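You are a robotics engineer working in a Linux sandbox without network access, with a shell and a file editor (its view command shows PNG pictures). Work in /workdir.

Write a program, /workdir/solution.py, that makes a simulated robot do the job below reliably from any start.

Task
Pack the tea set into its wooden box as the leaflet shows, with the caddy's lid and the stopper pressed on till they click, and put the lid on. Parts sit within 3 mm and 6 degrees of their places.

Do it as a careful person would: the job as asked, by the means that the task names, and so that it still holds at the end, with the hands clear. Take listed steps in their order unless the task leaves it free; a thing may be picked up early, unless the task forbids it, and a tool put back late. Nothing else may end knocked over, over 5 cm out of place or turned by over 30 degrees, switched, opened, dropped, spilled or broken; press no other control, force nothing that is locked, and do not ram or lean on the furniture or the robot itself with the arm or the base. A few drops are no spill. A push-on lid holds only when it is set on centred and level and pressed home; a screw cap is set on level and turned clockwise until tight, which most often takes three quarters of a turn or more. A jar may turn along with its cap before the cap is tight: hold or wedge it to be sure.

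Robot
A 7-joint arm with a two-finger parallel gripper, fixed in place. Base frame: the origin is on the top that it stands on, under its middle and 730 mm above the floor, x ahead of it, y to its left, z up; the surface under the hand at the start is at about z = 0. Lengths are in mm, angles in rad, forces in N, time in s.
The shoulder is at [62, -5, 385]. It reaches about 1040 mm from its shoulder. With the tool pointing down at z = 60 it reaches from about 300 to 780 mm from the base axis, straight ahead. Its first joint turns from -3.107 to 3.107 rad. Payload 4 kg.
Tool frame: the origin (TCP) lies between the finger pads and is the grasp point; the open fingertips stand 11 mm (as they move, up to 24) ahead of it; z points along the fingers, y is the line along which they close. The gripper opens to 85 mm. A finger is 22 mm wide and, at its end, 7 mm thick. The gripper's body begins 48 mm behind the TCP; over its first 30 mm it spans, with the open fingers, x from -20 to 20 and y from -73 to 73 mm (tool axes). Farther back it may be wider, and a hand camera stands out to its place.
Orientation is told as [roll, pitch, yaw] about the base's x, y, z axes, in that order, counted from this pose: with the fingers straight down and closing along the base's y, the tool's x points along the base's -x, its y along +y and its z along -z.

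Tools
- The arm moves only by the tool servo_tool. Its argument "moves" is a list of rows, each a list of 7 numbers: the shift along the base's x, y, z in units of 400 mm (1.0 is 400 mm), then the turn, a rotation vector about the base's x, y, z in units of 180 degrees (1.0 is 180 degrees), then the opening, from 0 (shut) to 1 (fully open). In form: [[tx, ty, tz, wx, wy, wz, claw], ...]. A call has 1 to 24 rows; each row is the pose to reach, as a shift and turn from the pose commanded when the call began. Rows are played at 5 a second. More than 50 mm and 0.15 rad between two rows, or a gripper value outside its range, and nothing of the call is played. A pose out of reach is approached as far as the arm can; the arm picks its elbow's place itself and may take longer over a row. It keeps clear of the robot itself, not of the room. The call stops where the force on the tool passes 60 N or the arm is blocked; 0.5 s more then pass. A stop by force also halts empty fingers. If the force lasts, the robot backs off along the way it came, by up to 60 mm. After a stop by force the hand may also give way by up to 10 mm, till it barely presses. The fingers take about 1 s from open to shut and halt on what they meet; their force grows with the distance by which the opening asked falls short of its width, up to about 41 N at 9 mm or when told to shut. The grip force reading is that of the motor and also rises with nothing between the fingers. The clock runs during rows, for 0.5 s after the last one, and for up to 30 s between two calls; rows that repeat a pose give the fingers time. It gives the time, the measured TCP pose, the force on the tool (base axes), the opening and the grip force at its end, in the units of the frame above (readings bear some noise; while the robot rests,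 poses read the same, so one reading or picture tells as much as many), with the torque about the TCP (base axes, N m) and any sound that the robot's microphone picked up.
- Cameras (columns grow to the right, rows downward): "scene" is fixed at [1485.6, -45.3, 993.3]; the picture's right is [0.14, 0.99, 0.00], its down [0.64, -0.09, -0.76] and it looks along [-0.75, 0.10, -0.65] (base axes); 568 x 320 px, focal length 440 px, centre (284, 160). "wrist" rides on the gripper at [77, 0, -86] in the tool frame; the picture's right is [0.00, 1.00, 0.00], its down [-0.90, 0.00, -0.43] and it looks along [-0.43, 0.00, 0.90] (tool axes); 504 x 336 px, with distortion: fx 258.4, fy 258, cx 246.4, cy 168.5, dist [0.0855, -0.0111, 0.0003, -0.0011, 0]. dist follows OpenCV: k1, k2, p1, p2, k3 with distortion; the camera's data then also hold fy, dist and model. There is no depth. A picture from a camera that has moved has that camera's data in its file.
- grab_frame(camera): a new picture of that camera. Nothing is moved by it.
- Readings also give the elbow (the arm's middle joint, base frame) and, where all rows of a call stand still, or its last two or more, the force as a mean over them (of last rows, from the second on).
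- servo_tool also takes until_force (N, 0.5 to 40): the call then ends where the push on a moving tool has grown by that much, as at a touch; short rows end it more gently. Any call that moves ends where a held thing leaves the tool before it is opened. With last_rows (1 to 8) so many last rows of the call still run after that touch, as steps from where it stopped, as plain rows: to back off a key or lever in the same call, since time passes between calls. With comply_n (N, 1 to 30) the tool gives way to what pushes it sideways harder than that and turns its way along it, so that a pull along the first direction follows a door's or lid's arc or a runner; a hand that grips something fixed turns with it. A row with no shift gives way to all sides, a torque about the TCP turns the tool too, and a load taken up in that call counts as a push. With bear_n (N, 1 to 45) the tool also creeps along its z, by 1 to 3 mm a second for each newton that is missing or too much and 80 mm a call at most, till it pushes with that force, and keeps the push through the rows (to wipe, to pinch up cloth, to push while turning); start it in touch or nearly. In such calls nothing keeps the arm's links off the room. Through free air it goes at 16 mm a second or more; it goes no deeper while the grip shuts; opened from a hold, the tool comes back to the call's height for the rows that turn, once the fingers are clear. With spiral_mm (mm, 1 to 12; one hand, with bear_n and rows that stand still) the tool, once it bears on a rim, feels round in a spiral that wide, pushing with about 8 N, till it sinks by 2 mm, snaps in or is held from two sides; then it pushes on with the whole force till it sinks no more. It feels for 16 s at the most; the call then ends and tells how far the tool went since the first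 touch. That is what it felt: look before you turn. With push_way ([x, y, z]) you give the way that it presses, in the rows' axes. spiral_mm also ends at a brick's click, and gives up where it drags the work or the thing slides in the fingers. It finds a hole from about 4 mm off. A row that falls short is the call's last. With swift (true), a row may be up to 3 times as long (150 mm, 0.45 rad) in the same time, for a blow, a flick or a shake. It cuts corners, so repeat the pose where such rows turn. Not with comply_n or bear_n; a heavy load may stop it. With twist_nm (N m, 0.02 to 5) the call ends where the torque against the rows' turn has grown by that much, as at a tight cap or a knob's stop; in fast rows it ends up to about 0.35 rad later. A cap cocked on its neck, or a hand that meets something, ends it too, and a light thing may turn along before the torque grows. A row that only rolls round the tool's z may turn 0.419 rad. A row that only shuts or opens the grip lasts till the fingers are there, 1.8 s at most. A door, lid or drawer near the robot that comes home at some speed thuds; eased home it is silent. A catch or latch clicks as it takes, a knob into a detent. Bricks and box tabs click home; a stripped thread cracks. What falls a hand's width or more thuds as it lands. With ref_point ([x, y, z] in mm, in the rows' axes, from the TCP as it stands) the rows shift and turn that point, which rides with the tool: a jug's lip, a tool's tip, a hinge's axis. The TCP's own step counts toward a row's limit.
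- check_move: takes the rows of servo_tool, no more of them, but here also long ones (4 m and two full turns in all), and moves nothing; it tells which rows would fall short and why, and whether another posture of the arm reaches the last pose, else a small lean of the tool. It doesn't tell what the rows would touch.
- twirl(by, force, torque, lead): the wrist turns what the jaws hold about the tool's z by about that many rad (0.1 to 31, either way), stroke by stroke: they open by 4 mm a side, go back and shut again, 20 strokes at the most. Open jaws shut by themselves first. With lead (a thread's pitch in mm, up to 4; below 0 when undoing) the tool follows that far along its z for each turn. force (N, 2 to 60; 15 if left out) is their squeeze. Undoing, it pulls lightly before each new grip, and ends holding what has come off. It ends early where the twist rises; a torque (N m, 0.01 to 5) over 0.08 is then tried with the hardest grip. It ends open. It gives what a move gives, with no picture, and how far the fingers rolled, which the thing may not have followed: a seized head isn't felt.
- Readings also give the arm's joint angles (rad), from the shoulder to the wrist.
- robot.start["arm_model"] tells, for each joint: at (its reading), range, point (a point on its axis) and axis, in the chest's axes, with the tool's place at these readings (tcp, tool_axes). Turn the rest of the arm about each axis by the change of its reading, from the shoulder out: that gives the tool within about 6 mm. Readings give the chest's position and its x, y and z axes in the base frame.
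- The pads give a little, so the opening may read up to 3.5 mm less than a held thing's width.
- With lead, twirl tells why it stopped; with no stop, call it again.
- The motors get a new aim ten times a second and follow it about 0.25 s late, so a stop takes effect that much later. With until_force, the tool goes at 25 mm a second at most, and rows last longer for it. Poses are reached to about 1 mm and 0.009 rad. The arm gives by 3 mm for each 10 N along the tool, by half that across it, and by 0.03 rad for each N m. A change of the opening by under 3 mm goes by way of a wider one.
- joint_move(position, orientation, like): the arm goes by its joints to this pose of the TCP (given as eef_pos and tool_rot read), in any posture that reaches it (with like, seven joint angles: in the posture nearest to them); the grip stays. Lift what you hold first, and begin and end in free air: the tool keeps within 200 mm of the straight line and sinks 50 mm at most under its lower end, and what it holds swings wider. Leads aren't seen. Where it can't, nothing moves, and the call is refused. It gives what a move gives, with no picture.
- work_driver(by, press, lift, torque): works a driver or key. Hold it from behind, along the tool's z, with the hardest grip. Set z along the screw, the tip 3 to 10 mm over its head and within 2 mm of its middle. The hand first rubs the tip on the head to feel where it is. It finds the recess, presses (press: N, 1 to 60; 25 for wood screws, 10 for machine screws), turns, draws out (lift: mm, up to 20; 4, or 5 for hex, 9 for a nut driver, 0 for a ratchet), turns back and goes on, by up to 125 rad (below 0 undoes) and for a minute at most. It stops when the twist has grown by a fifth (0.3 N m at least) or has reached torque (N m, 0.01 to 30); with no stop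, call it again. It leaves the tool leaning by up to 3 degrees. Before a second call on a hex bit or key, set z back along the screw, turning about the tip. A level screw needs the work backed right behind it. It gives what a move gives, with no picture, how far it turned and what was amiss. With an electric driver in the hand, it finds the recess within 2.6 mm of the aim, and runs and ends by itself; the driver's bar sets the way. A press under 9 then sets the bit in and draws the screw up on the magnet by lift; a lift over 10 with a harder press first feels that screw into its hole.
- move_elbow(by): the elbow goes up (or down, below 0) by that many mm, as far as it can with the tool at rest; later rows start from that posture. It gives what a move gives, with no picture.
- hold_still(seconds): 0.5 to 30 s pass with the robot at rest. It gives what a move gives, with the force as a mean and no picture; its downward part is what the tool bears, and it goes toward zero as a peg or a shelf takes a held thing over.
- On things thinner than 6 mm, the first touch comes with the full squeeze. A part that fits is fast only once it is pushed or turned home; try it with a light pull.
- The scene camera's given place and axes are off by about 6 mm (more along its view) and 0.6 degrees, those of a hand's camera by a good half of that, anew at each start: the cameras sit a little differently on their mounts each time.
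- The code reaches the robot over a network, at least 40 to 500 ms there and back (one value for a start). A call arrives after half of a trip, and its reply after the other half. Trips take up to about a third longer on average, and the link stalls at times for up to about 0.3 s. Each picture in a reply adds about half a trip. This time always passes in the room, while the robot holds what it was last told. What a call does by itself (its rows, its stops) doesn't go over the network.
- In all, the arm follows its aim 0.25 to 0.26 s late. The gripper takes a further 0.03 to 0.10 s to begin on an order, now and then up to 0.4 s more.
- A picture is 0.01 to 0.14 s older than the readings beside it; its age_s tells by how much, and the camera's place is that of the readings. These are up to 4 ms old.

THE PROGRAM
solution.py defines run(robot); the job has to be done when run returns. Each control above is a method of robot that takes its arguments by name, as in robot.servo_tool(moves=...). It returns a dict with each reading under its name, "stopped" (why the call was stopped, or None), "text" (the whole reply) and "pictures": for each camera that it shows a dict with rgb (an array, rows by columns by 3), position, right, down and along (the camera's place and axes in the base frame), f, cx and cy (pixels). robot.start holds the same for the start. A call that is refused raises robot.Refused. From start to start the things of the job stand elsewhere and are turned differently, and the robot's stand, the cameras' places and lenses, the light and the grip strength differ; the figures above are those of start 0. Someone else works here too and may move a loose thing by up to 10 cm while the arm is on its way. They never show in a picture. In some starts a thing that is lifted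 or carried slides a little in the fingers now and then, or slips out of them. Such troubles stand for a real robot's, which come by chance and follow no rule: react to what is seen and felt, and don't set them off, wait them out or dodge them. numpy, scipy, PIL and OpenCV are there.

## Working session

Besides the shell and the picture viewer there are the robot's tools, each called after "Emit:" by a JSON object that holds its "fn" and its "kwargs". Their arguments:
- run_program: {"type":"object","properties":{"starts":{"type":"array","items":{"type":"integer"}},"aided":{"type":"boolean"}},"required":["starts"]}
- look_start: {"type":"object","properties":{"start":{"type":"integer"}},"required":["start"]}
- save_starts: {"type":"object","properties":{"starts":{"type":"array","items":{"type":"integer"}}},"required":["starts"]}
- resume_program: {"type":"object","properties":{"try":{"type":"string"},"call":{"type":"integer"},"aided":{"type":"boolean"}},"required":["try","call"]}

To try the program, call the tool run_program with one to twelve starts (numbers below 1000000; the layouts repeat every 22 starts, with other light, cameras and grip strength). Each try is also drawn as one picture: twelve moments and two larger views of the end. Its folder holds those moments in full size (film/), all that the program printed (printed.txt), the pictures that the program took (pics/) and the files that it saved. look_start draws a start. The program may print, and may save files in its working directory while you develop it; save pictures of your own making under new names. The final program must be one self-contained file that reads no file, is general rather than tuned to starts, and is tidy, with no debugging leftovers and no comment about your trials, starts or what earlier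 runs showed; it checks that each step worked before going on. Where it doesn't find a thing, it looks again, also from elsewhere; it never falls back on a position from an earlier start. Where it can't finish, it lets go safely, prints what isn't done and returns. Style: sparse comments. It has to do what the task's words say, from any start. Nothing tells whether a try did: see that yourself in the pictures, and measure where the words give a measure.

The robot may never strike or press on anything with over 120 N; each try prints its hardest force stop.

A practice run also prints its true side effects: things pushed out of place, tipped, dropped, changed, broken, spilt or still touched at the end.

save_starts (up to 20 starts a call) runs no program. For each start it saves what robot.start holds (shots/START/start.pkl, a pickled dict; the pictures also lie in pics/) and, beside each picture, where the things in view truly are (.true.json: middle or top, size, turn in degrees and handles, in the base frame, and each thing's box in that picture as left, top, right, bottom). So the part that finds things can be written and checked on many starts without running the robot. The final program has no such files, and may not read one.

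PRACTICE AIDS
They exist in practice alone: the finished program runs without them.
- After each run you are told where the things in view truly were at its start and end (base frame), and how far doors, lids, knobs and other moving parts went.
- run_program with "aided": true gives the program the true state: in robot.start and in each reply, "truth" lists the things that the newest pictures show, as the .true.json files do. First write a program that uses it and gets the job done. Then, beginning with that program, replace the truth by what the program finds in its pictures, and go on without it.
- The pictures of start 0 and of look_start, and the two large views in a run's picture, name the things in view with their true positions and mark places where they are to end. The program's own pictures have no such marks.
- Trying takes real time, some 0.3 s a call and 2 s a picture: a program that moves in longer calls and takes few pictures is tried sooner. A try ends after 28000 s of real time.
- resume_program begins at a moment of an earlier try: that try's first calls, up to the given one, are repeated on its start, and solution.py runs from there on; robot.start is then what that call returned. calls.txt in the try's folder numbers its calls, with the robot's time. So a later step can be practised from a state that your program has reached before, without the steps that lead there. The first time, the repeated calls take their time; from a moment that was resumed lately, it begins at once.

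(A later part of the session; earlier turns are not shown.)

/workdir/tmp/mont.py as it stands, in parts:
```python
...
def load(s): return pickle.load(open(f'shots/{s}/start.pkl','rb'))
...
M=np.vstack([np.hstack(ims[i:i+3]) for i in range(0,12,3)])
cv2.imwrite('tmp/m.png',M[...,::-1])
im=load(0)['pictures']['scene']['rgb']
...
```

```bash
cd /workdir; cat > lib0.py <<'E'
import numpy as np, cv2, pickle, time
from scipy.spatial.transform import Rotation as Rot
R0=np.diag([-1.,1.,-1.])
def Rz(a): return Rot.from_rotvec([0,0,a]).as_matrix()
def rot_of(rpy): return Rot.from_euler('xyz',rpy).as_matrix()@R0
def rpy_of(R): return Rot.from_matrix(R@R0.T).as_euler('xyz').tolist()
def down(yaw,tilt=0.):
    return Rz(yaw)@Rot.from_rotvec([0,tilt,0]).as_matrix()@R0
CAM=np.array([77.,0,-86]); ALONG=np.array([-.43,0,.903])
class Arm:
    def __init__(s,robot):
        s.r=robot; s.last=robot.start; s.claw=1.; s.sync(); s.log=[]
    def sync(s):
        s.p=np.array(s.last['eef_pos'],float); s.R=rot_of(s.last['tool_rot'])
    def show(s,tag=''):
        l=s.last
        print(tag,'t',l['time_s'],'cmd',np.round(s.p,1),np.round(rpy_of(s.R),3),'pos',l['eef_pos'],l['tool_rot'],'F',l['contact_force'],'M',l['moment'],'w',l['gripper_width'],l['finger_force'],'q',l['joint angles'],'stop',l['stopped'])
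    def move(s,p=None,R=None,claw=None,step=40.,astep=.13,hold=0,**kw):
        p=s.p if p is None else np.array(p,float); R=s.R if R is None else R
        if claw is not None: s.claw=claw
        rv=Rot.from_matrix(R@s.R.T).as_rotvec(); d=p-s.p
        n=int(max(1,np.ceil(np.linalg.norm(d)/step),np.ceil(np.linalg.norm(rv)/astep)))
        fr=list(np.arange(1,n+1)/n)+[1.]*hold; f0=0
        while fr:
            ch,fr=fr[:24],fr[24:]
            rows=[[*(d*(f-f0)/400),*(rv*(f-f0)/np.pi),s.claw] for f in ch]
            s.last=s.r.servo_tool(moves=[[float(v) for v in r] for r in rows],**kw); f0=ch[-1]
            if s.last['stopped']:
                s.sync(); return False
        s.p=p; s.R=R; return True
    def jmove(s,p,R,like=None):
        kw={} if like is None else dict(like=[float(v) for v in like])
        s.last=s.r.joint_move(position=[float(v) for v in p],orientation=rpy_of(R),**kw)
        s.p=np.array(p,float); s.R=R
    def snap(s,cam='wrist',tag=''):
        r=s.r.grab_frame(camera=cam); r=dict(r); r['tag']=tag
        s.log.append(r); pickle.dump(s.log,open('snaps.pkl','wb')); return r
    def look_pose(s,target,dist,yaw,tilt):
        R=down(yaw,tilt)
        return np.array(target)-dist*(R@ALONG)-R@CAM,R
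E
cat > solution.py <<'E'
import sys; sys.path.insert(0,'/workdir')
from lib0 import *
def run(robot):
    a=Arm(robot); a.show('start')
    print([m for m in dir(robot) if not m.startswith('_')])
    a.move(a.p+[0,0,50],claw=0); a.show(); print(a.last.keys(), a.last['pictures'].keys()); print(a.last['text'])
    for y in (-1,-2,np.radians(216-360)):
        a.move(R=down(y)); a.show()
    yaw=np.radians(216); C=np.array([358,-268,133.]); u=np.array([np.cos(np.radians(126)),np.sin(np.radians(126)),0])
    t=np.radians(27); v=np.array([np.cos(yaw)*np.sin(t),np.sin(yaw)*np.sin(t),np.cos(t)])
    p,R=a.look_pose(C+20*v,300,yaw,np.radians(-20)); a.move(p,R); a.show(); r=a.snap(); print(r.keys()); print(r['text'])
    for dv,dus,tl in ((85,(-130,0,130),-30),(15,(130,0,-130),-22),(-50,(-130,0,130),-10)):
        for du in dus:
            p,R=a.look_pose(C+du*u+dv*v,175,yaw,np.radians(tl)); a.move(p,R); a.show(); a.snap()
    a.move([a.p[0]+50,a.p[1]+30,330]); a.show()
E
```

```text
(no output)
```

Emit:
{"fn": "run_program", "kwargs": {"starts": [0], "aided": true}}

```text
start 0: the program ran to its end; ended at 23 s after 25 calls; force stops 0; side effects: none; picture: runs/004_start0/film.png
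truly, at the start (base frame, mm): wooden tea set box middle [388.0, 100.0, 67.0], turned -60.0 degrees; black lacquer caddy middle [578.0, -80.0, 25.0], turned 135.0 degrees; blue and white napkin tube middle [607.0, 173.0, 26.0], turned -136.0 degrees; pale inner tray middle [275.0, 420.0, 17.0], turned 130.0 degrees; green sweets gourd middle [696.0, -45.0, 36.0], turned -116.0 degrees; brown whisk tube middle [734.0, -238.0, 29.0], turned -55.0 degrees; travel tea bowl middle [656.0, -136.0, 35.0], turned 135.0 degrees; small bamboo whisk middle [767.0, -9.0, 47.0], turned -46.0 degrees; bamboo tea scoop middle [539.0, -161.0, 17.0], turned 135.0 degrees; wooden box lid middle [131.0, 298.0, 21.0], turned 130.0 degrees; yellow incense case middle [501.0, 291.0, 9.0], turned -38.0 degrees; black caddy lid middle [682.0, 62.0, 14.0], turned 75.0 degrees; straw stopper middle [772.0, 76.0, 13.0], turned 152.0 degrees; red utensil tray middle [631.0, -69.0, 7.0], turned 135.0 degrees; tea set leaflet middle [334.0, -286.0, 133.0], turned 126.0 degrees
truly, at the end (base frame, mm): wooden tea set box middle [388.0, 100.0, 67.0], turned -60.0 degrees; black lacquer caddy middle [578.0, -80.0, 25.0], turned 135.0 degrees; blue and white napkin tube middle [607.0, 173.0, 26.0], turned -136.0 degrees; pale inner tray middle [275.0, 420.0, 17.0], turned 130.0 degrees; green sweets gourd middle [696.0, -45.0, 36.0], turned -116.0 degrees; brown whisk tube middle [734.0, -238.0, 29.0], turned -55.0 degrees; travel tea bowl middle [656.0, -136.0, 35.0], turned 135.0 degrees; small bamboo whisk middle [767.0, -9.0, 47.0], turned -46.0 degrees; bamboo tea scoop middle [539.0, -161.0, 17.0], turned 135.0 degrees; wooden box lid middle [131.0, 298.0, 21.0], turned 130.0 degrees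; yellow incense case middle [501.0, 291.0, 9.0], turned -38.0 degrees; black caddy lid middle [682.0, 62.0, 14.0], turned 75.0 degrees; straw stopper middle [772.0, 76.0, 13.0], turned 152.0 degrees; tea set leaflet middle [334.0, -286.0, 133.0], turned 126.0 degrees; red utensil tray middle [631.0, -69.0, 7.0], turned 135.0 degrees
2.513] pos [436.6, -207.9, 304.2] [-0.345, -0.002, -0.946] F [-0.3, 1.2, -0.6] M [-0.03, 0.0, -0.01] w 0.0 31.0 q [0.405, 1.239, 1.868, 1.59, -0.892, 1.716, -2.735] stop None
dict_keys(['stopped', 'text', 'taken', 'truth', 'pictures', 'tag'])
taken
 t 9.1 cmd [ 431.1 -375.6  272. ] [ 0.    -0.524 -2.513] pos [429.4, -375.0, 270.4] [-0.518, -0.002, -0.943] F [-0.1, -0.5, 0.3] M [0.02, 0.04, -0.01] w 0.0 31.3 q [0.059, 1.353, 1.772, 1.325, -0.922, 1.607, -2.707] stop None
 t 10.7 cmd [ 354.7 -270.4  272. ] [ 0.    -0.524 -2.513] pos [354.1, -272.1, 270.8] [-0.515, -0.007, -0.939] F [0.8, 0.6, -0.1] M [0.01, 0.03, 0.01] w 0.0 31.2 q [0.346, 1.34, 1.861, 1.775, -0.85, 1.508, -2.548] stop None
 t 12.3 cmd [ 278.3 -165.2  272. ] [ 0.    -0.524 -2.513] pos [278.9, -165.7, 270.6] [-0.517, -0.007, -0.939] F [0.3, 0.6, -0.1] M [-0.09, 0.01, 0.01] w 0.0 30.7 q [0.639, 1.342, 1.993, 2.112, -0.74, 1.478, -2.482] stop None
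 t 13.5 cmd [ 296.6 -151.9  213.8] [ 0.    -0.384 -2.513] pos [293.6, -150.1, 212.1] [-0.382, -0.005, -0.944] F [0.0, -0.3, 0.6] M [-0.01, 0.01, 0.01] w 0.0 31.4 q [0.625, 1.367, 1.894, 2.201, -0.922, 1.454, -2.452] stop None
 t 15.2 cmd [ 373.  -257.1  213.8] [ 0.    -0.384 -2.513] pos [369.6, -259.1, 214.4] [-0.381, -0.004, -0.944] F [-0.3, 0.3, 0.0] M [0.0, -0.01, 0.04] w 0.0 31.2 q [0.33, 1.368, 1.782, 1.845, -1.009, 1.489, -2.522] stop None
 t 17.0 cmd [ 449.4 -362.3  213.8] [ 0.    -0.384 -2.513] pos [442.3, -363.9, 209.5] [-0.381, -0.004, -0.944] F [0.2, 0.0, 0.5] M [-0.03, 0.02, -0.01] w 0.0 31.0 q [0.056, 1.386, 1.696, 1.412, -1.065, 1.552, -2.683] stop None
 t 18.2 cmd [ 461.5 -353.5  159.7] [ 0.    -0.175 -2.513] pos [456.4, -354.8, 158.2] [-0.169, -0.003, -0.944] F [0.2, -0.5, 1.0] M [0.01, 0.01, -0.02] w 0.0 31.5 q [0.005, 1.377, 1.588, 1.499, -1.236, 1.511, -2.588] stop None
 t 19.8 cmd [ 385.1 -248.3  159.7] [ 0.    -0.175 -2.513] pos [382.4, -249.5, 156.4] [-0.167, -0.007, -0.942] F [0.1, 0.2, -0.6] M [0.0, -0.02, 0.03] w 0.0 30.8 q [0.262, 1.344, 1.644, 1.953, -1.215, 1.433, -2.398] stop None
 t 21.5 cmd [ 308.7 -143.1  159.7] [ 0.    -0.175 -2.513] pos [307.0, -146.9, 156.7] [-0.169, -0.005, -0.942] F [0.1, 1.1, -0.2] M [0.0, -0.02, -0.02] w 0.0 30.8 q [0.513, 1.304, 1.726, 2.316, -1.164, 1.37, -2.286] stop None
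 t 23.3 cmd [ 358.7 -113.1  330. ] [ 0.    -0.175 -2.513] pos [356.2, -118.2, 327.4] [-0.171, -0.003, -0.944] F [-0.2, -0.1, -0.3] M [0.0, -0.01, 0.0] w 0.0 30.7 q [0.67, 1.082, 2.039, 1.957, -0.787, 1.674, -2.595] stop None
```

```bash
cd /workdir; ls -R runs/004_start0 | head -60; head -c 3500 runs/004_start0/printed.txt; cat runs/004_start0/calls.txt | head -8 | cut -c1-300
```

```text
runs/004_start0:
calls.txt
film
film.png
pics
printed.txt
snaps.pkl
solution.py

runs/004_start0/film:
00_0s.png
01_0s.png
02_5s.png
03_5s.png
04_11s.png
05_11s.png
06_17s.png
07_17s.png
08_23s.png
09_23s.png
10_23s.png
11_23s.png

runs/004_start0/pics:
000_scene.json
000_scene.png
000_wrist.json
000_wrist.png
007_wrist.json
007_wrist.png
009_wrist.json
009_wrist.png
012_wrist.json
012_wrist.png
014_wrist.json
014_wrist.png
016_wrist.json
016_wrist.png
018_wrist.json
018_wrist.png
021_wrist.json
021_wrist.png
023_wrist.json
023_wrist.png
025_wrist.json
025_wrist.png
027_wrist.json
027_wrist.png
start t 0.0 cmd [545.6 -49.  341.7] [0. 0. 0.] pos [545.6, -49.0, 341.7] [0.0, 0.0, 0.0] F [0.2, 0.3, -0.2] M [0.03, 0.0, -0.02] w 85.1 0.1 q [0.389, 0.559, 0.813, 1.466, -0.412, 1.295, -2.681] stop None
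['Refused', 'start']
 t 1.0 cmd [545.6 -49.  391.7] [0. 0. 0.] pos [545.0, -47.5, 392.1] [0.0, -0.002, 0.0] F [-0.6, 1.5, 0.3] M [-0.04, -0.02, 0.01] w 18.1 0.9 q [0.394, 0.517, 0.833, 1.358, -0.379, 1.428, -2.717] stop None
dict_keys(['stopped', 'text', 'time_s', 'eef_pos', 'tool_rot', 'contact_force', 'moment', 'gripper_width', 'finger_force', 'joint angles', 'elbow', "joints allow a turn about the tool's z of", 'chest position', 'chest axes', 'truth', 'pictures']) dict_keys([])
time_s: 1.0
eef_pos: [545.0, -47.5, 392.1]
tool_rot: [0.0, -0.002, 0.0]
contact_force: [-0.6, 1.5, 0.3]
moment: [-0.04, -0.02, 0.01]
gripper_width: 18.1
finger_force: 0.9
joint angles: [0.394, 0.517, 0.833, 1.358, -0.379, 1.428, -2.717]
elbow: [258.1, 73.1, 749.5]
joints allow a turn about the tool's z of: [0.873, -6.283]
chest position: [0.3, -0.1, 384.8]
chest axes: [[1.0, 0.0, 0.0], [0.0, 1.0, 0.0], [0.0, 0.0, 1.0]]
 t 3.4 cmd [545.6 -49.  391.7] [ 0.  0. -1.] pos [544.7, -48.9, 390.5] [-0.002, -0.002, -0.935] F [-1.2, 0.7, -0.3] M [-0.04, 0.01, -0.01] w 0.0 31.0 q [0.553, 1.127, 2.009, 1.367, -1.175, 2.049, -3.065] stop None
 t 4.3 cmd [545.6 -49.  391.7] [ 0.  0. -2.] pos [543.7, -50.4, 389.7] [0.0, 0.0, -0.935] F [-0.1, -0.4, 0.7] M [0.02, 0.03, 0.0] w 0.0 31.1 q [0.553, 1.126, 2.007, 1.374, -1.171, 2.047, -3.06] stop None
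 t 5.2 cmd [545.6 -49.  391.7] [ 0.     0.    -2.513] pos [543.0, -50.0, 389.6] [0.0, 0.0, -0.942] F [0.2, 0.4, 0.5] M [0.04, -0.01, 0.01] w 0.0 31.4 q [0.553, 1.127, 2.007, 1.375, -1.171, 2.046, -3.063] stop None
 t 7.1 cmd [ 441.3 -207.4  306.8] [ 0.    -0.349 -2.513] pos [436.6, -207.9, 304.2] [-0.345, -0.002, -0.946] F [-0.3, 1.2, -0.6] M [-0.03, 0.0, -0.01] w 0.0 31.0 q [0.405, 1.239, 1.868, 1.59, -0.892, 1.716, -2.735] stop None
dict_keys(['stopped', 'text', 'taken', 'truth', 'pictures', 'tag'])
taken
 t 9.1 cmd [ 431.1 -375.6  272. ] [ 0.    -0.524 -2.513] pos [429.4, -375.0, 270.4] [-0.518, -0.002, -0.943] F [-0.1, -0.5, 0.3] M [0.02, 0.04, -0.01] w 0.0 31.3 q [0.059, 1.353, 1.772, 1.325, -0.922, 1.607, -2.707] stop None
 t 10.7 cmd [ 354.7 -270.4  272. ] [ 0.    -0.524 -2.513] pos [354.1, -272.1, 270.8] [-0.515, -0.007, -0.939] F [0.8, 0.6, -0.1] M [0.01, 0.03, 0.01] w 0.0 31.2 q [0.346, 1.34, 1.861, 1.775, -0.85, 1.508, -2.548] stop None
 t 12.3 cmd [ 278.3 -165.2  272. ] [ 0.    -0.524 -2.513] pos [278.9, -165.7, 270.6] [-0.517, -0.007, -0.939] F [0.3, 0.6, -0.1] M [-0.09, 0.01, 0.01] w 0.0 30.7 q [0.639, 1.342, 1.993, 2.112, -0.74, 1.478, -2.482] stop None
 t 13.5 cmd [ 296.6 -151.9  213.8] [ 0.    -0.384 -2.513] pos [293.6, -150.1, 212.1] [-0.382, -0.005, -0.944] F [0.0, -0.3, 0.6] M [-0.01, 0.01, 0.01] w 0.0 31.4 q [0.625, 1.367, 1.894, 2.201, -0.922, 1.454, -2.452] stop None
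 t 15.2 cmd [ 373.  -257.1  213.8] [ 0.    -0.384 -2.513] pos [369.6, -259.1, 214.4] [-0.381, -0.004, -0.944] F [-0.3, 0.3, 0.0] M [0.0, -0.01, 0.04] w 0.0 31.2 q [0.33, 1.368, 1.782, 1.845, -1.009, 1.489, -2.522] stop None
 t 17.0 cmd [ 449.4 -362.3  213.8] [ 0.    -0.384 -2.513] pos [442.3, -363.9, 209.5] [-0.381, -0.004, -0.944] F [0.2, 0.0, 0.5] M [-0.03, 0.02, -0.01] w 0.0 31.0 q [0.056, 1.386, 1.696, 1.412, -1.065, 1.552, -2.683] stop None
 t 18.2 cmd [ 461.5 -353.5  159.7] [ 0.    -0.175 -2.513] pos [456.4, -354.8, 158.2] [-0.169, -0.003, -0.91 1.0 s servo_tool
2 3.4 s servo_tool
3 4.3 s servo_tool
4 5.2 s servo_tool
5 7.1 s servo_tool
6 7.2 s grab_frame
7 9.1 s servo_tool
8 9.2 s grab_frame
```

```bash
cd /workdir; cat > solution.py <<'E'
import sys; sys.path.insert(0,'/workdir')
from lib0 import *
def run(robot):
    a=Arm(robot)
    a.move(a.p+[0,0,50],claw=1)
    for y in (1.3,2.6,np.radians(216)):
        a.move(R=down(y)); a.show()
    print(a.last['text'])
    yaw=np.radians(216); C=np.array([358,-268,133.]); u=np.array([np.cos(np.radians(126)),np.sin(np.radians(126)),0])
    t=np.radians(27); v=np.array([np.cos(yaw)*np.sin(t),np.sin(yaw)*np.sin(t),np.cos(t)])
    p,R=a.look_pose(C+20*v,300,yaw,np.radians(-20)); a.move(p,R); a.show(); r=a.snap()
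    for dv,dus,tl in ((75,(-140,0,140),-30),(0,(140,0,-140),-22),(-70,(-140,0,140),-15)):
        for du in dus:
            p,R=a.look_pose(C+du*u+dv*v,185,yaw,np.radians(tl)); a.move(p,R); a.show(); a.snap()
    a.move([a.p[0]+50,a.p[1]+30,330]); a.show()
E
```

```text
(no output)
```

Emit:
{"fn": "run_program", "kwargs": {"starts": [0]}}

```text
start 0: the program ran to its end; ended at 27 s after 25 calls; force stops 0; side effects: none; picture: runs/005_start0/film.png
truly, at the start (base frame, mm): wooden tea set box middle [388.0, 100.0, 67.0], turned -60.0 degrees; black lacquer caddy middle [578.0, -80.0, 25.0], turned 135.0 degrees; blue and white napkin tube middle [607.0, 173.0, 26.0], turned -136.0 degrees; pale inner tray middle [275.0, 420.0, 17.0], turned 130.0 degrees; green sweets gourd middle [696.0, -45.0, 36.0], turned -116.0 degrees; brown whisk tube middle [734.0, -238.0, 29.0], turned -55.0 degrees; travel tea bowl middle [656.0, -136.0, 35.0], turned 135.0 degrees; small bamboo whisk middle [767.0, -9.0, 47.0], turned -46.0 degrees; bamboo tea scoop middle [539.0, -161.0, 17.0], turned 135.0 degrees; wooden box lid middle [131.0, 298.0, 21.0], turned 130.0 degrees; yellow incense case middle [501.0, 291.0, 9.0], turned -38.0 degrees; black caddy lid middle [682.0, 62.0, 14.0], turned 75.0 degrees; straw stopper middle [772.0, 76.0, 13.0], turned 152.0 degrees; red utensil tray middle [631.0, -69.0, 7.0], turned 135.0 degrees; tea set leaflet middle [334.0, -286.0, 133.0], turned 126.0 degrees
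truly, at the end (base frame, mm): wooden tea set box middle [388.0, 100.0, 67.0], turned -60.0 degrees; black lacquer caddy middle [578.0, -80.0, 25.0], turned 135.0 degrees; blue and white napkin tube middle [607.0, 173.0, 26.0], turned -136.0 degrees; pale inner tray middle [275.0, 420.0, 17.0], turned 130.0 degrees; green sweets gourd middle [696.0, -45.0, 36.0], turned -116.0 degrees; brown whisk tube middle [734.0, -238.0, 29.0], turned -55.0 degrees; travel tea bowl middle [656.0, -136.0, 35.0], turned 135.0 degrees; small bamboo whisk middle [767.0, -9.0, 47.0], turned -46.0 degrees; bamboo tea scoop middle [539.0, -161.0, 17.0], turned 135.0 degrees; wooden box lid middle [131.0, 298.0, 21.0], turned 130.0 degrees; yellow incense case middle [501.0, 291.0, 9.0], turned -38.0 degrees; black caddy lid middle [682.0, 62.0, 14.0], turned 75.0 degrees; straw stopper middle [772.0, 76.0, 13.0], turned 152.0 degrees; tea set leaflet middle [334.0, -286.0, 133.0], turned 126.0 degrees; red utensil tray middle [631.0, -69.0, 7.0], turned 135.0 degrees
, 0.0], [0.0, 1.0, 0.0], [0.0, 0.0, 1.0]]
 t 10.9 cmd [ 441.3 -207.4  306.8] [ 0.    -0.349 -2.513] pos [439.6, -206.9, 305.5] [-0.003, -0.347, -2.513] F [1.2, -0.6, -0.7] M [0.0, -0.01, 0.0] w 85.1 0.0 q [-0.251, 0.527, 0.086, 1.546, 0.246, 1.285, 0.862] stop None
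 t 12.7 cmd [ 447.3 -376.2  268.7] [ 0.    -0.524 -2.513] pos [447.7, -375.2, 268.9] [-0.007, -0.52, -2.512] F [-1.1, -0.4, 0.7] M [0.1, -0.06, 0.01] w 85.1 0.0 q [-0.428, 0.812, 0.166, 1.216, 0.365, 1.351, 1.061] stop None
 t 14.3 cmd [ 365.  -262.9  268.7] [ 0.    -0.524 -2.513] pos [367.3, -263.9, 268.7] [0.0, -0.525, -2.508] F [0.6, -0.2, 1.0] M [0.01, 0.01, 0.01] w 85.1 0.0 q [-0.257, 0.567, 0.188, 1.714, 0.384, 1.168, 0.857] stop None
 t 16.0 cmd [ 282.7 -149.6  268.7] [ 0.    -0.524 -2.513] pos [286.9, -148.9, 268.7] [0.005, -0.523, -2.517] F [0.1, 0.4, -0.9] M [-0.01, -0.02, -0.01] w 85.1 0.0 q [-0.058, 0.372, 0.136, 2.07, 0.37, 1.101, 0.586] stop None
 t 17.2 cmd [ 302.2 -135.5  207.2] [ 0.    -0.384 -2.513] pos [302.0, -132.9, 207.5] [-0.004, -0.389, -2.517] F [-0.1, 0.6, -0.4] M [0.01, 0.01, 0.03] w 85.1 0.1 q [-0.108, 0.449, 0.112, 2.157, 0.321, 0.833, 0.588] stop None
 t 18.9 cmd [ 384.5 -248.8  207.2] [ 0.    -0.384 -2.513] pos [384.1, -249.6, 208.5] [-0.003, -0.384, -2.513] F [-0.3, 0.9, 0.3] M [-0.02, 0.02, 0.0] w 85.1 0.1 q [-0.326, 0.62, 0.129, 1.784, 0.318, 0.96, 0.855] stop None
 t 20.5 cmd [ 466.8 -362.   207.2] [ 0.    -0.384 -2.513] pos [461.9, -362.5, 204.2] [-0.005, -0.384, -2.513] F [0.5, -0.3, -0.2] M [0.01, 0.0, -0.03] w 85.1 0.0 q [-0.476, 0.845, 0.119, 1.307, 0.29, 1.159, 1.051] stop None
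 t 21.7 cmd [ 485.  -348.8  148.3] [ 0.    -0.262 -2.513] pos [483.8, -349.5, 148.1] [0.002, -0.263, -2.515] F [0.7, -0.3, 1.1] M [0.05, -0.01, 0.04] w 85.1 0.1 q [-0.522, 0.902, 0.065, 1.353, 0.232, 0.998, 1.054] stop None
 t 23.3 cmd [ 402.7 -235.5  148.3] [ 0.    -0.262 -2.513] pos [402.4, -235.6, 145.7] [0.005, -0.262, -2.515] F [-0.6, 1.1, -0.2] M [-0.02, 0.04, -0.01] w 85.1 0.0 q [-0.377, 0.703, 0.087, 1.848, 0.265, 0.731, 0.864] stop None
 t 24.9 cmd [ 320.4 -122.3  148.3] [ 0.    -0.262 -2.513] pos [321.6, -124.8, 145.6] [0.005, -0.262, -2.515] F [1.1, 0.1, 0.1] M [-0.05, -0.02, 0.0] w 85.1 0.0 q [-0.15, 0.565, 0.113, 2.225, 0.284, 0.534, 0.621] stop None
 t 26.7 cmd [370.4 -92.3 330. ] [ 0.    -0.262 -2.513] pos [371.6, -95.8, 328.3] [0.004, -0.258, -2.515] F [0.0, -0.2, -0.5] M [-0.01, 0.01, -0.02] w 85.1 0.1 q [-0.105, 0.264, 0.035, 1.855, 0.183, 1.216, 0.686] stop None
```

```bash
cd /workdir; cat > tmp/v.py <<'E'
import pickle,sys,cv2,numpy as np
# usage: v.py run idx,idx.. cols scale [rot]
run=sys.argv[1]; L=pickle.load(open(f'runs/{run}/snaps.pkl','rb'))
idx=[int(i) for i in sys.argv[2].split(',')] if sys.argv[2]!='all' else list(range(len(L)))
cols=int(sys.argv[3]); sc=float(sys.argv[4]); rot=len(sys.argv)>5
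ims=[]
for i in idx:
    im=list(L[i]['pictures'].values())[0]['rgb']
    if im.shape[:2]!=(336,504): im=cv2.resize(im,(504,336))
    if rot: im=im[::-1,::-1]
    im=cv2.resize(np.ascontiguousarray(im),None,fx=sc,fy=sc,interpolation=cv2.INTER_CUBIC)
    cv2.putText(im,f"{i} {L[i].get('tag','')}",(4,16),0,.55,(255,255,0),2); ims.append(im)
while len(ims)%cols: ims.append(ims[0]*0)
cv2.imwrite('tmp/m.png',np.vstack([np.hstack(ims[i:i+cols]) for i in range(0,len(ims),cols)])[...,::-1])
E
python3 tmp/v.py 005_start0 0 1 3 r; cp tmp/m.png tmp/a.png; python3 tmp/v.py 005_start0 1,2,3,4,5,6,7,8,9 3 1.2 r
```

```text
(no output)
```

View /workdir/tmp/m.png

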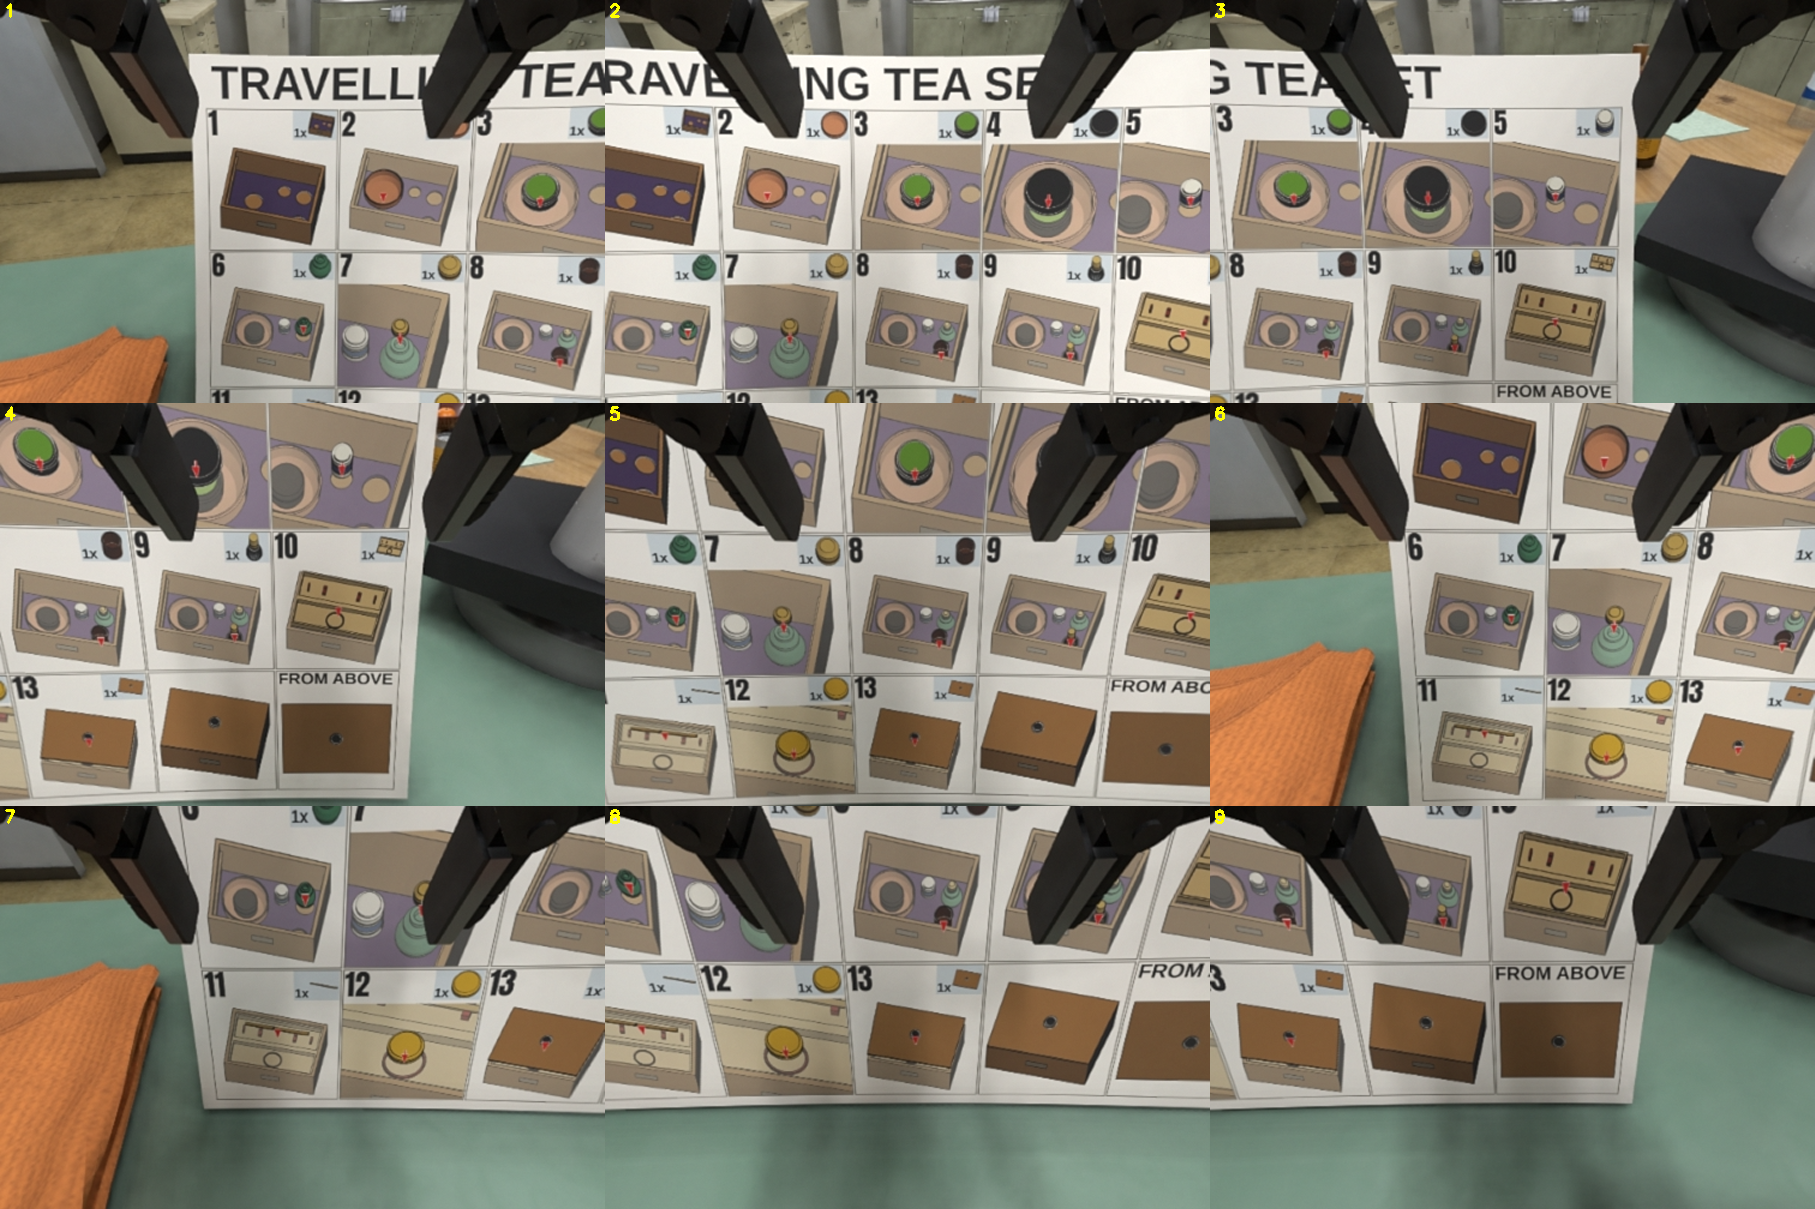

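```bash
cd /workdir; cat > tmp/z.py <<'E'
import pickle,cv2,numpy as np
L=pickle.load(open('runs/005_start0/snaps.pkl','rb'))
def c(i,x0,y0,w=110,h=110):
    im=L[i]['pictures']['wrist']['rgb'][::-1,::-1]
    return cv2.resize(np.ascontiguousarray(im[y0:y0+h,x0:x0+w]),None,fx=4.5,fy=4.5,interpolation=cv2.INTER_LANCZOS4)
r1=[c(1,172,105),c(5,325,120),c(9,242,10)]
r2=[c(7,178,145),c(4,0,225),c(5,95,120)]
cv2.imwrite('tmp/m.png',np.vstack([np.hstack(r1),np.hstack(r2)])[...,::-1])
E
python3 tmp/z.py
```

```text
(no output)
```

View /workdir/tmp/m.png

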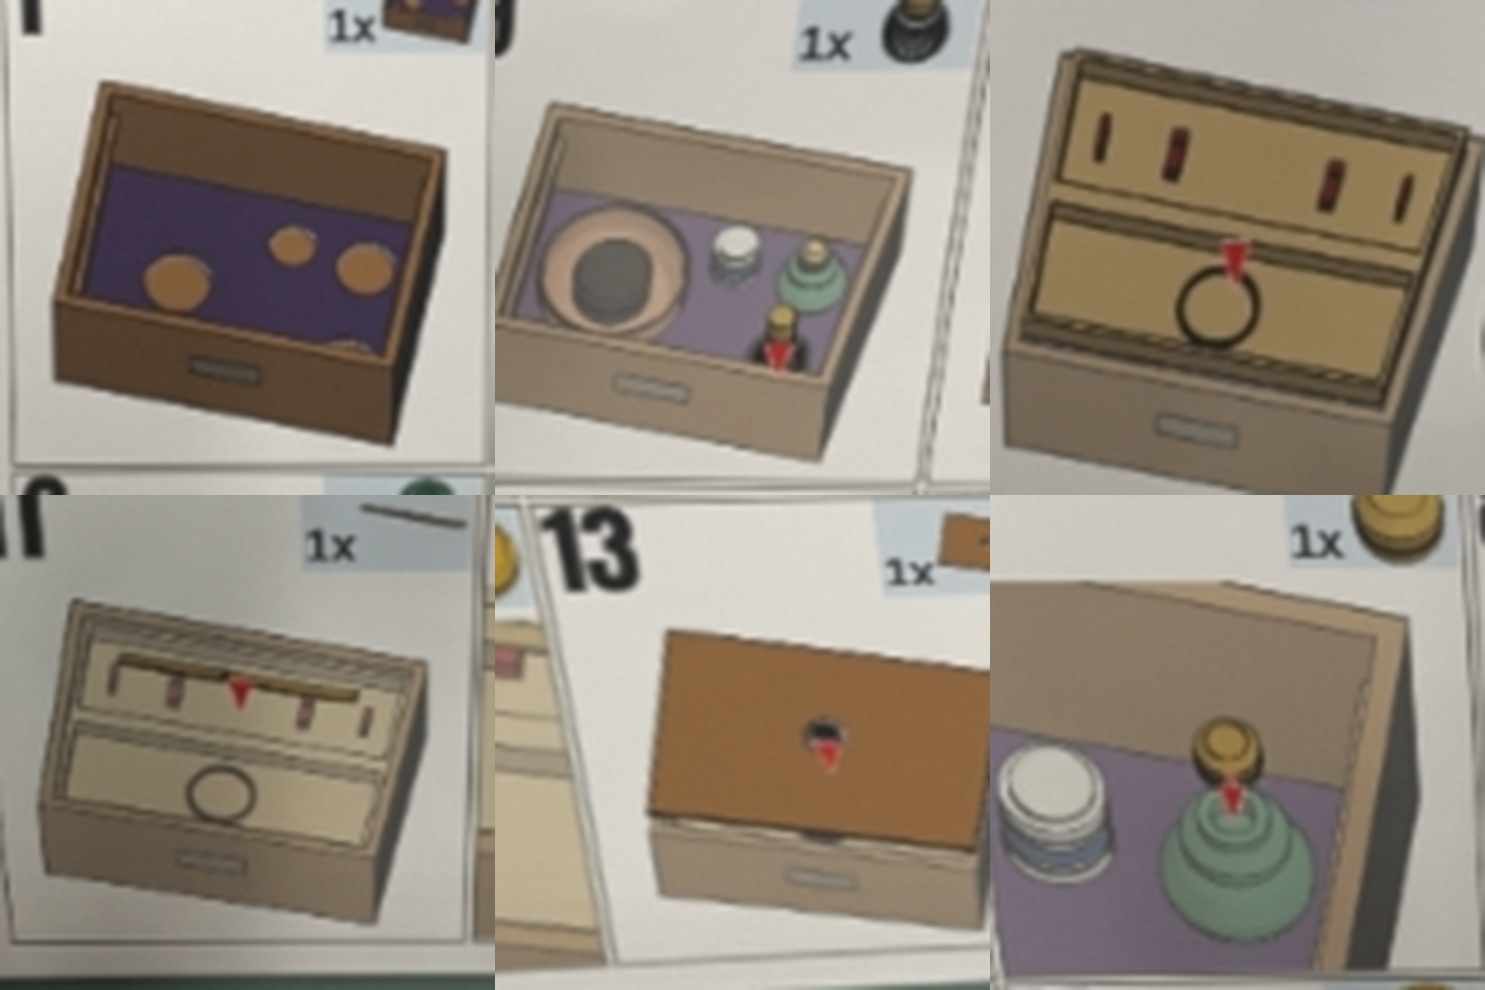

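```bash
cd /workdir; cat >> lib0.py <<'E'
def wrap(a): return (a+np.pi)%(2*np.pi)-np.pi
def az(p): return np.arctan2(p[1],p[0]-60)
def yaw_of(R): return np.arctan2(-R[0,1],R[1,1])
def go(a,p,R,zsafe=None,hold=2):
    """turn the way the wrist allows"""
    p=np.array(p,float)
    q7=a.last['joint angles'][6]
    y0=yaw_of(a.R); r0=q7+wrap(y0-az(a.p)-np.pi-q7); r1=wrap(yaw_of(R)-az(p)-np.pi)
    dy=r1-r0+wrap(az(p)-az(a.p))
    if zsafe and a.p[2]<zsafe-1: a.move([a.p[0],a.p[1],zsafe])
    top=np.array([p[0],p[1],max(p[2],zsafe or -1e9)])
    if abs(dy)>2.5:
        a.move((a.p+top)/2,down(y0+dy/2))
    a.move(top,R,hold=hold if top[2]==p[2] else 0)
    if top[2]!=p[2]: a.move(p,hold=hold)
    e=np.linalg.norm(np.array(a.last['eef_pos'])-p)
    if e>4: a.show('SHORT')
E
cat > solution.py <<'E'
import sys; sys.path.insert(0,'/workdir')
from lib0 import *
def run(robot):
    a=Arm(robot); rad=np.radians
    T={t['name']:t for t in robot.start['truth']}
    def view(name,dist,yaw,tilt,z=None,off=(0,0),zs=230):
        c=np.array(T[name]['centre']); c[:2]+=off
        if z is not None: c[2]=z
        p,R=a.look_pose(c,dist,rad(yaw),rad(tilt)); go(a,p,R,zs); a.snap(tag=f'{name[-12:]} {yaw} {tilt}')
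    for y in (120,210,300): view('wooden tea set box',290,y,25,z=60)
    for y in (300,210,120,60): view('wooden tea set box',300,y,-5,z=60)
    for y in (130,220,310): view('pale inner tray',200,y,25)
    for y in (310,220): view('pale inner tray',200,y,-20)
    view('wooden box lid',200,310,-25); view('wooden box lid',260,310,20); view('wooden box lid',200,220,-25)
    view('yellow incense case',170,120,-35)
    view('blue and white napkin tube',170,90,-35)
    view('straw stopper',170,60,-35)
    view('black caddy lid',170,60,-35)
    view('small bamboo whisk',190,-30,-40)
    view('green sweets gourd',190,-60,-35)
    view('brown whisk tube',180,-60,-35)
    view('travel tea bowl',210,-80,-35)
    view('travel tea bowl',210,-80,25)
    view('black lacquer caddy',180,-60,-30)
    view('bamboo tea scoop',190,225,25)
    view('bamboo tea scoop',200,225,-20)
    view('bamboo tea scoop',200,135,-20)
    a.move(a.p+[0,0,100]); a.snap('scene')
E
```

```text
(no output)
```

Emit:
{"fn": "run_program", "kwargs": {"starts": [0], "aided": true}}

```text
start 0: the program ran to its end; ended at 161 s after 100 calls; force stops 0; side effects: none; picture: runs/006_start0/film.png
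truly, at the start (base frame, mm): wooden tea set box middle [388.0, 100.0, 67.0], turned -60.0 degrees; black lacquer caddy middle [578.0, -80.0, 25.0], turned 135.0 degrees; blue and white napkin tube middle [607.0, 173.0, 26.0], turned -136.0 degrees; pale inner tray middle [275.0, 420.0, 17.0], turned 130.0 degrees; green sweets gourd middle [696.0, -45.0, 36.0], turned -116.0 degrees; brown whisk tube middle [734.0, -238.0, 29.0], turned -55.0 degrees; travel tea bowl middle [656.0, -136.0, 35.0], turned 135.0 degrees; small bamboo whisk middle [767.0, -9.0, 47.0], turned -46.0 degrees; bamboo tea scoop middle [539.0, -161.0, 17.0], turned 135.0 degrees; wooden box lid middle [131.0, 298.0, 21.0], turned 130.0 degrees; yellow incense case middle [501.0, 291.0, 9.0], turned -38.0 degrees; black caddy lid middle [682.0, 62.0, 14.0], turned 75.0 degrees; straw stopper middle [772.0, 76.0, 13.0], turned 152.0 degrees; red utensil tray middle [631.0, -69.0, 7.0], turned 135.0 degrees; tea set leaflet middle [334.0, -286.0, 133.0], turned 126.0 degrees
truly, at the end (base frame, mm): wooden tea set box middle [388.0, 100.0, 67.0], turned -60.0 degrees; black lacquer caddy middle [578.0, -80.0, 25.0], turned 135.0 degrees; blue and white napkin tube middle [607.0, 173.0, 26.0], turned -136.0 degrees; pale inner tray middle [275.0, 420.0, 17.0], turned 130.0 degrees; green sweets gourd middle [696.0, -45.0, 36.0], turned -116.0 degrees; brown whisk tube middle [734.0, -238.0, 29.0], turned -55.0 degrees; travel tea bowl middle [656.0, -136.0, 35.0], turned 135.0 degrees; small bamboo whisk middle [767.0, -9.0, 47.0], turned -47.0 degrees; bamboo tea scoop middle [539.0, -161.0, 17.0], turned 135.0 degrees; wooden box lid middle [131.0, 298.0, 21.0], turned 130.0 degrees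; yellow incense case middle [501.0, 291.0, 9.0], turned -38.0 degrees; black caddy lid middle [682.0, 62.0, 14.0], turned 75.0 degrees; straw stopper middle [772.0, 76.0, 13.0], turned 152.0 degrees; red utensil tray middle [631.0, -69.0, 7.0], turned 135.0 degrees; tea set leaflet middle [334.0, -286.0, 133.0], turned 126.0 degrees; orange staff t-shirt middle [692.0, -501.0, 10.0], its own corners (two of the hem, then the upper outer ends) [[612.0, -645.0, 9.0], [547.0, -579.0, 8.0], [582.0, -471.0, 10.0], [723.0, -612.0, 10.0]], the middle of its top edge [562.0, -631.0, 2.0], 28% lying open
stop None
SHORT t 95.2 cmd [754.2  45.2  70.5] [ 0.    -0.611  1.047] pos [755.1, 53.2, 72.1] [0.316, -0.576, 0.718] F [0.5, -0.8, 0.9] M [0.02, -0.01, 0.01] w 85.1 0.1 q [-0.372, 1.321, -0.468, 0.949, -0.255, 0.876, -1.911] stop None
SHORT t 99.9 cmd [664.2  31.2  71.5] [ 0.    -0.611  1.047] pos [671.2, 40.8, 74.7] [0.316, -0.576, 0.717] F [0.1, 0.3, 0.4] M [0.02, 0.02, 0.01] w 85.1 0.1 q [-0.511, 1.197, -0.518, 1.353, -0.279, 0.658, -1.799] stop None
SHORT t 112.2 cmd [716.2  20.3 109.5] [-0.    -0.698 -0.524] pos [719.7, 30.2, 111.4] [0.346, -0.655, -0.875] F [0.7, -1.2, 0.6] M [0.0, 0.0, 0.0] w 85.1 0.0 q [-0.106, 1.038, -0.501, 1.738, 2.042, 0.74, 0.485] stop None
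SHORT t 117.2 cmd [669.5   0.8 103.4] [ 0.    -0.611 -1.047] pos [673.2, 9.1, 104.4] [0.312, -0.574, -1.374] F [1.1, -0.8, -0.7] M [0.02, -0.02, -0.01] w 85.1 0.1 q [0.035, 1.035, -0.429, 1.613, 1.508, 0.906, 0.414] stop None
SHORT t 122.5 cmd [ 711.9 -199.7   91.5] [ 0.    -0.611 -1.047] pos [715.1, -189.7, 90.9] [0.313, -0.574, -1.374] F [-0.7, -0.5, 0.1] M [0.03, 0.01, 0.0] w 85.1 0.0 q [-0.311, 1.075, -0.367, 1.52, 1.632, 0.674, 0.651] stop None
SHORT t 127.3 cmd [643.8 -66.7 112.3] [-0.    -0.611 -1.396] pos [649.6, -57.1, 114.6] [0.314, -0.579, -1.725] F [-0.2, 0.0, 0.2] M [-0.02, -0.02, -0.01] w 85.1 0.2 q [-0.007, 1.035, -0.393, 1.527, 1.297, 1.028, 0.361] stop None
SHORT t 133.7 cmd [ 661.5 -167.3  134.5] [ 0.     0.436 -1.396] pos [666.3, -157.8, 132.8] [0.0, 0.431, -1.7] F [-0.5, -0.3, 0.0] M [0.01, -0.01, 0.03] w 85.1 0.0 q [-0.761, 1.306, -0.948, 0.923, 0.508, 1.258, 1.597] stop None
SHORT t 139.1 cmd [558.7 -46.6  91.1] [ 0.    -0.524 -1.047] pos [563.5, -38.0, 100.1] [0.277, -0.431, -1.349] F [-1.6, -2.0, 18.5] M [2.0, 1.06, 0.23] w 85.1 0.1 q [-0.087, 0.866, -0.354, 2.018, 1.7, 0.648, 0.148] stop None
SHORT t 146.5 cmd [ 516.4 -183.6   96.5] [ 0.     0.436 -2.356] pos [520.9, -176.0, 97.8] [0.004, 0.431, -2.657] F [-0.2, -0.7, -0.3] M [0.04, 0.02, 0.0] w 85.1 0.0 q [-0.995, 0.929, -0.59, 1.944, 0.426, 0.18, 0.731] stop None
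SHORT t 152.2 cmd [ 567.9 -132.1  102.8] [ 0.    -0.349 -2.356] pos [569.5, -123.2, 104.1] [0.222, -0.328, -2.648] F [0.3, -0.5, -0.4] M [0.0, 0.02, 0.04] w 85.1 0.0 q [-0.195, 1.007, -0.3, 1.407, 0.705, 1.068, 0.091] stop None
SHORT t 158.8 cmd [ 567.9 -189.9  102.8] [ 0.    -0.349  2.356] pos [572.4, -179.4, 101.9] [0.227, -0.323, 2.068] F [0.4, -0.4, 1.1] M [0.02, -0.02, 0.01] w 85.1 0.1 q [-0.408, 1.187, -0.136, 0.915, 0.086, 1.438, -0.731] stop None
```

```bash
cd /workdir; grep -n SHORT runs/006_start0/printed.txt | head -3 | cut -c1-300; python3 tmp/v.py 006_start0 0,1,2,3,5,6,7,10,11,12,13,14 3 1.2 r; cp tmp/m.png tmp/a.png;  python3 tmp/v.py 006_start0 15,16,17,18,19,20,21,22,23,24,25,26 3 1.2 r
```

```text
1:SHORT t 10.4 cmd [361.1  84.5 239.6] [ 0.     0.436 -2.618] pos [364.9, 93.7, 240.1] [0.002, 0.431, -2.92] F [0.4, -0.5, -0.5] M [-0.04, 0.03, 0.02] w 85.1 0.0 q [-0.733, 0.574, -1.497, 2.532, 1.51, 0.737, -1.705] stop None
2:SHORT t 14.2 cmd [403.5  73.1 239.6] [ 0.     0.436 -1.047] pos [407.3, 82.2, 240.1] [-0.002, 0.433, -1.351] F [0.9, -0.3, 0.2] M [0.04, -0.03, 0.0] w 85.1 0.0 q [-0.881, 1.398, -1.834, 1.99, 1.045, 1.388, 0.641] stop None
3:SHORT t 16.4 cmd [354.  158.8 239.7] [ 0.    -0.087 -1.047] pos [357.6, 167.9, 241.3] [0.15, -0.075, -1.323] F [0.0, -0.9, -0.3] M [-0.02, -0.01, -0.01] w 85.1 0.1 q [-0.309, 0.951, -1.623, 2.176, 1.173, 1.346, -0.016] stop None
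```

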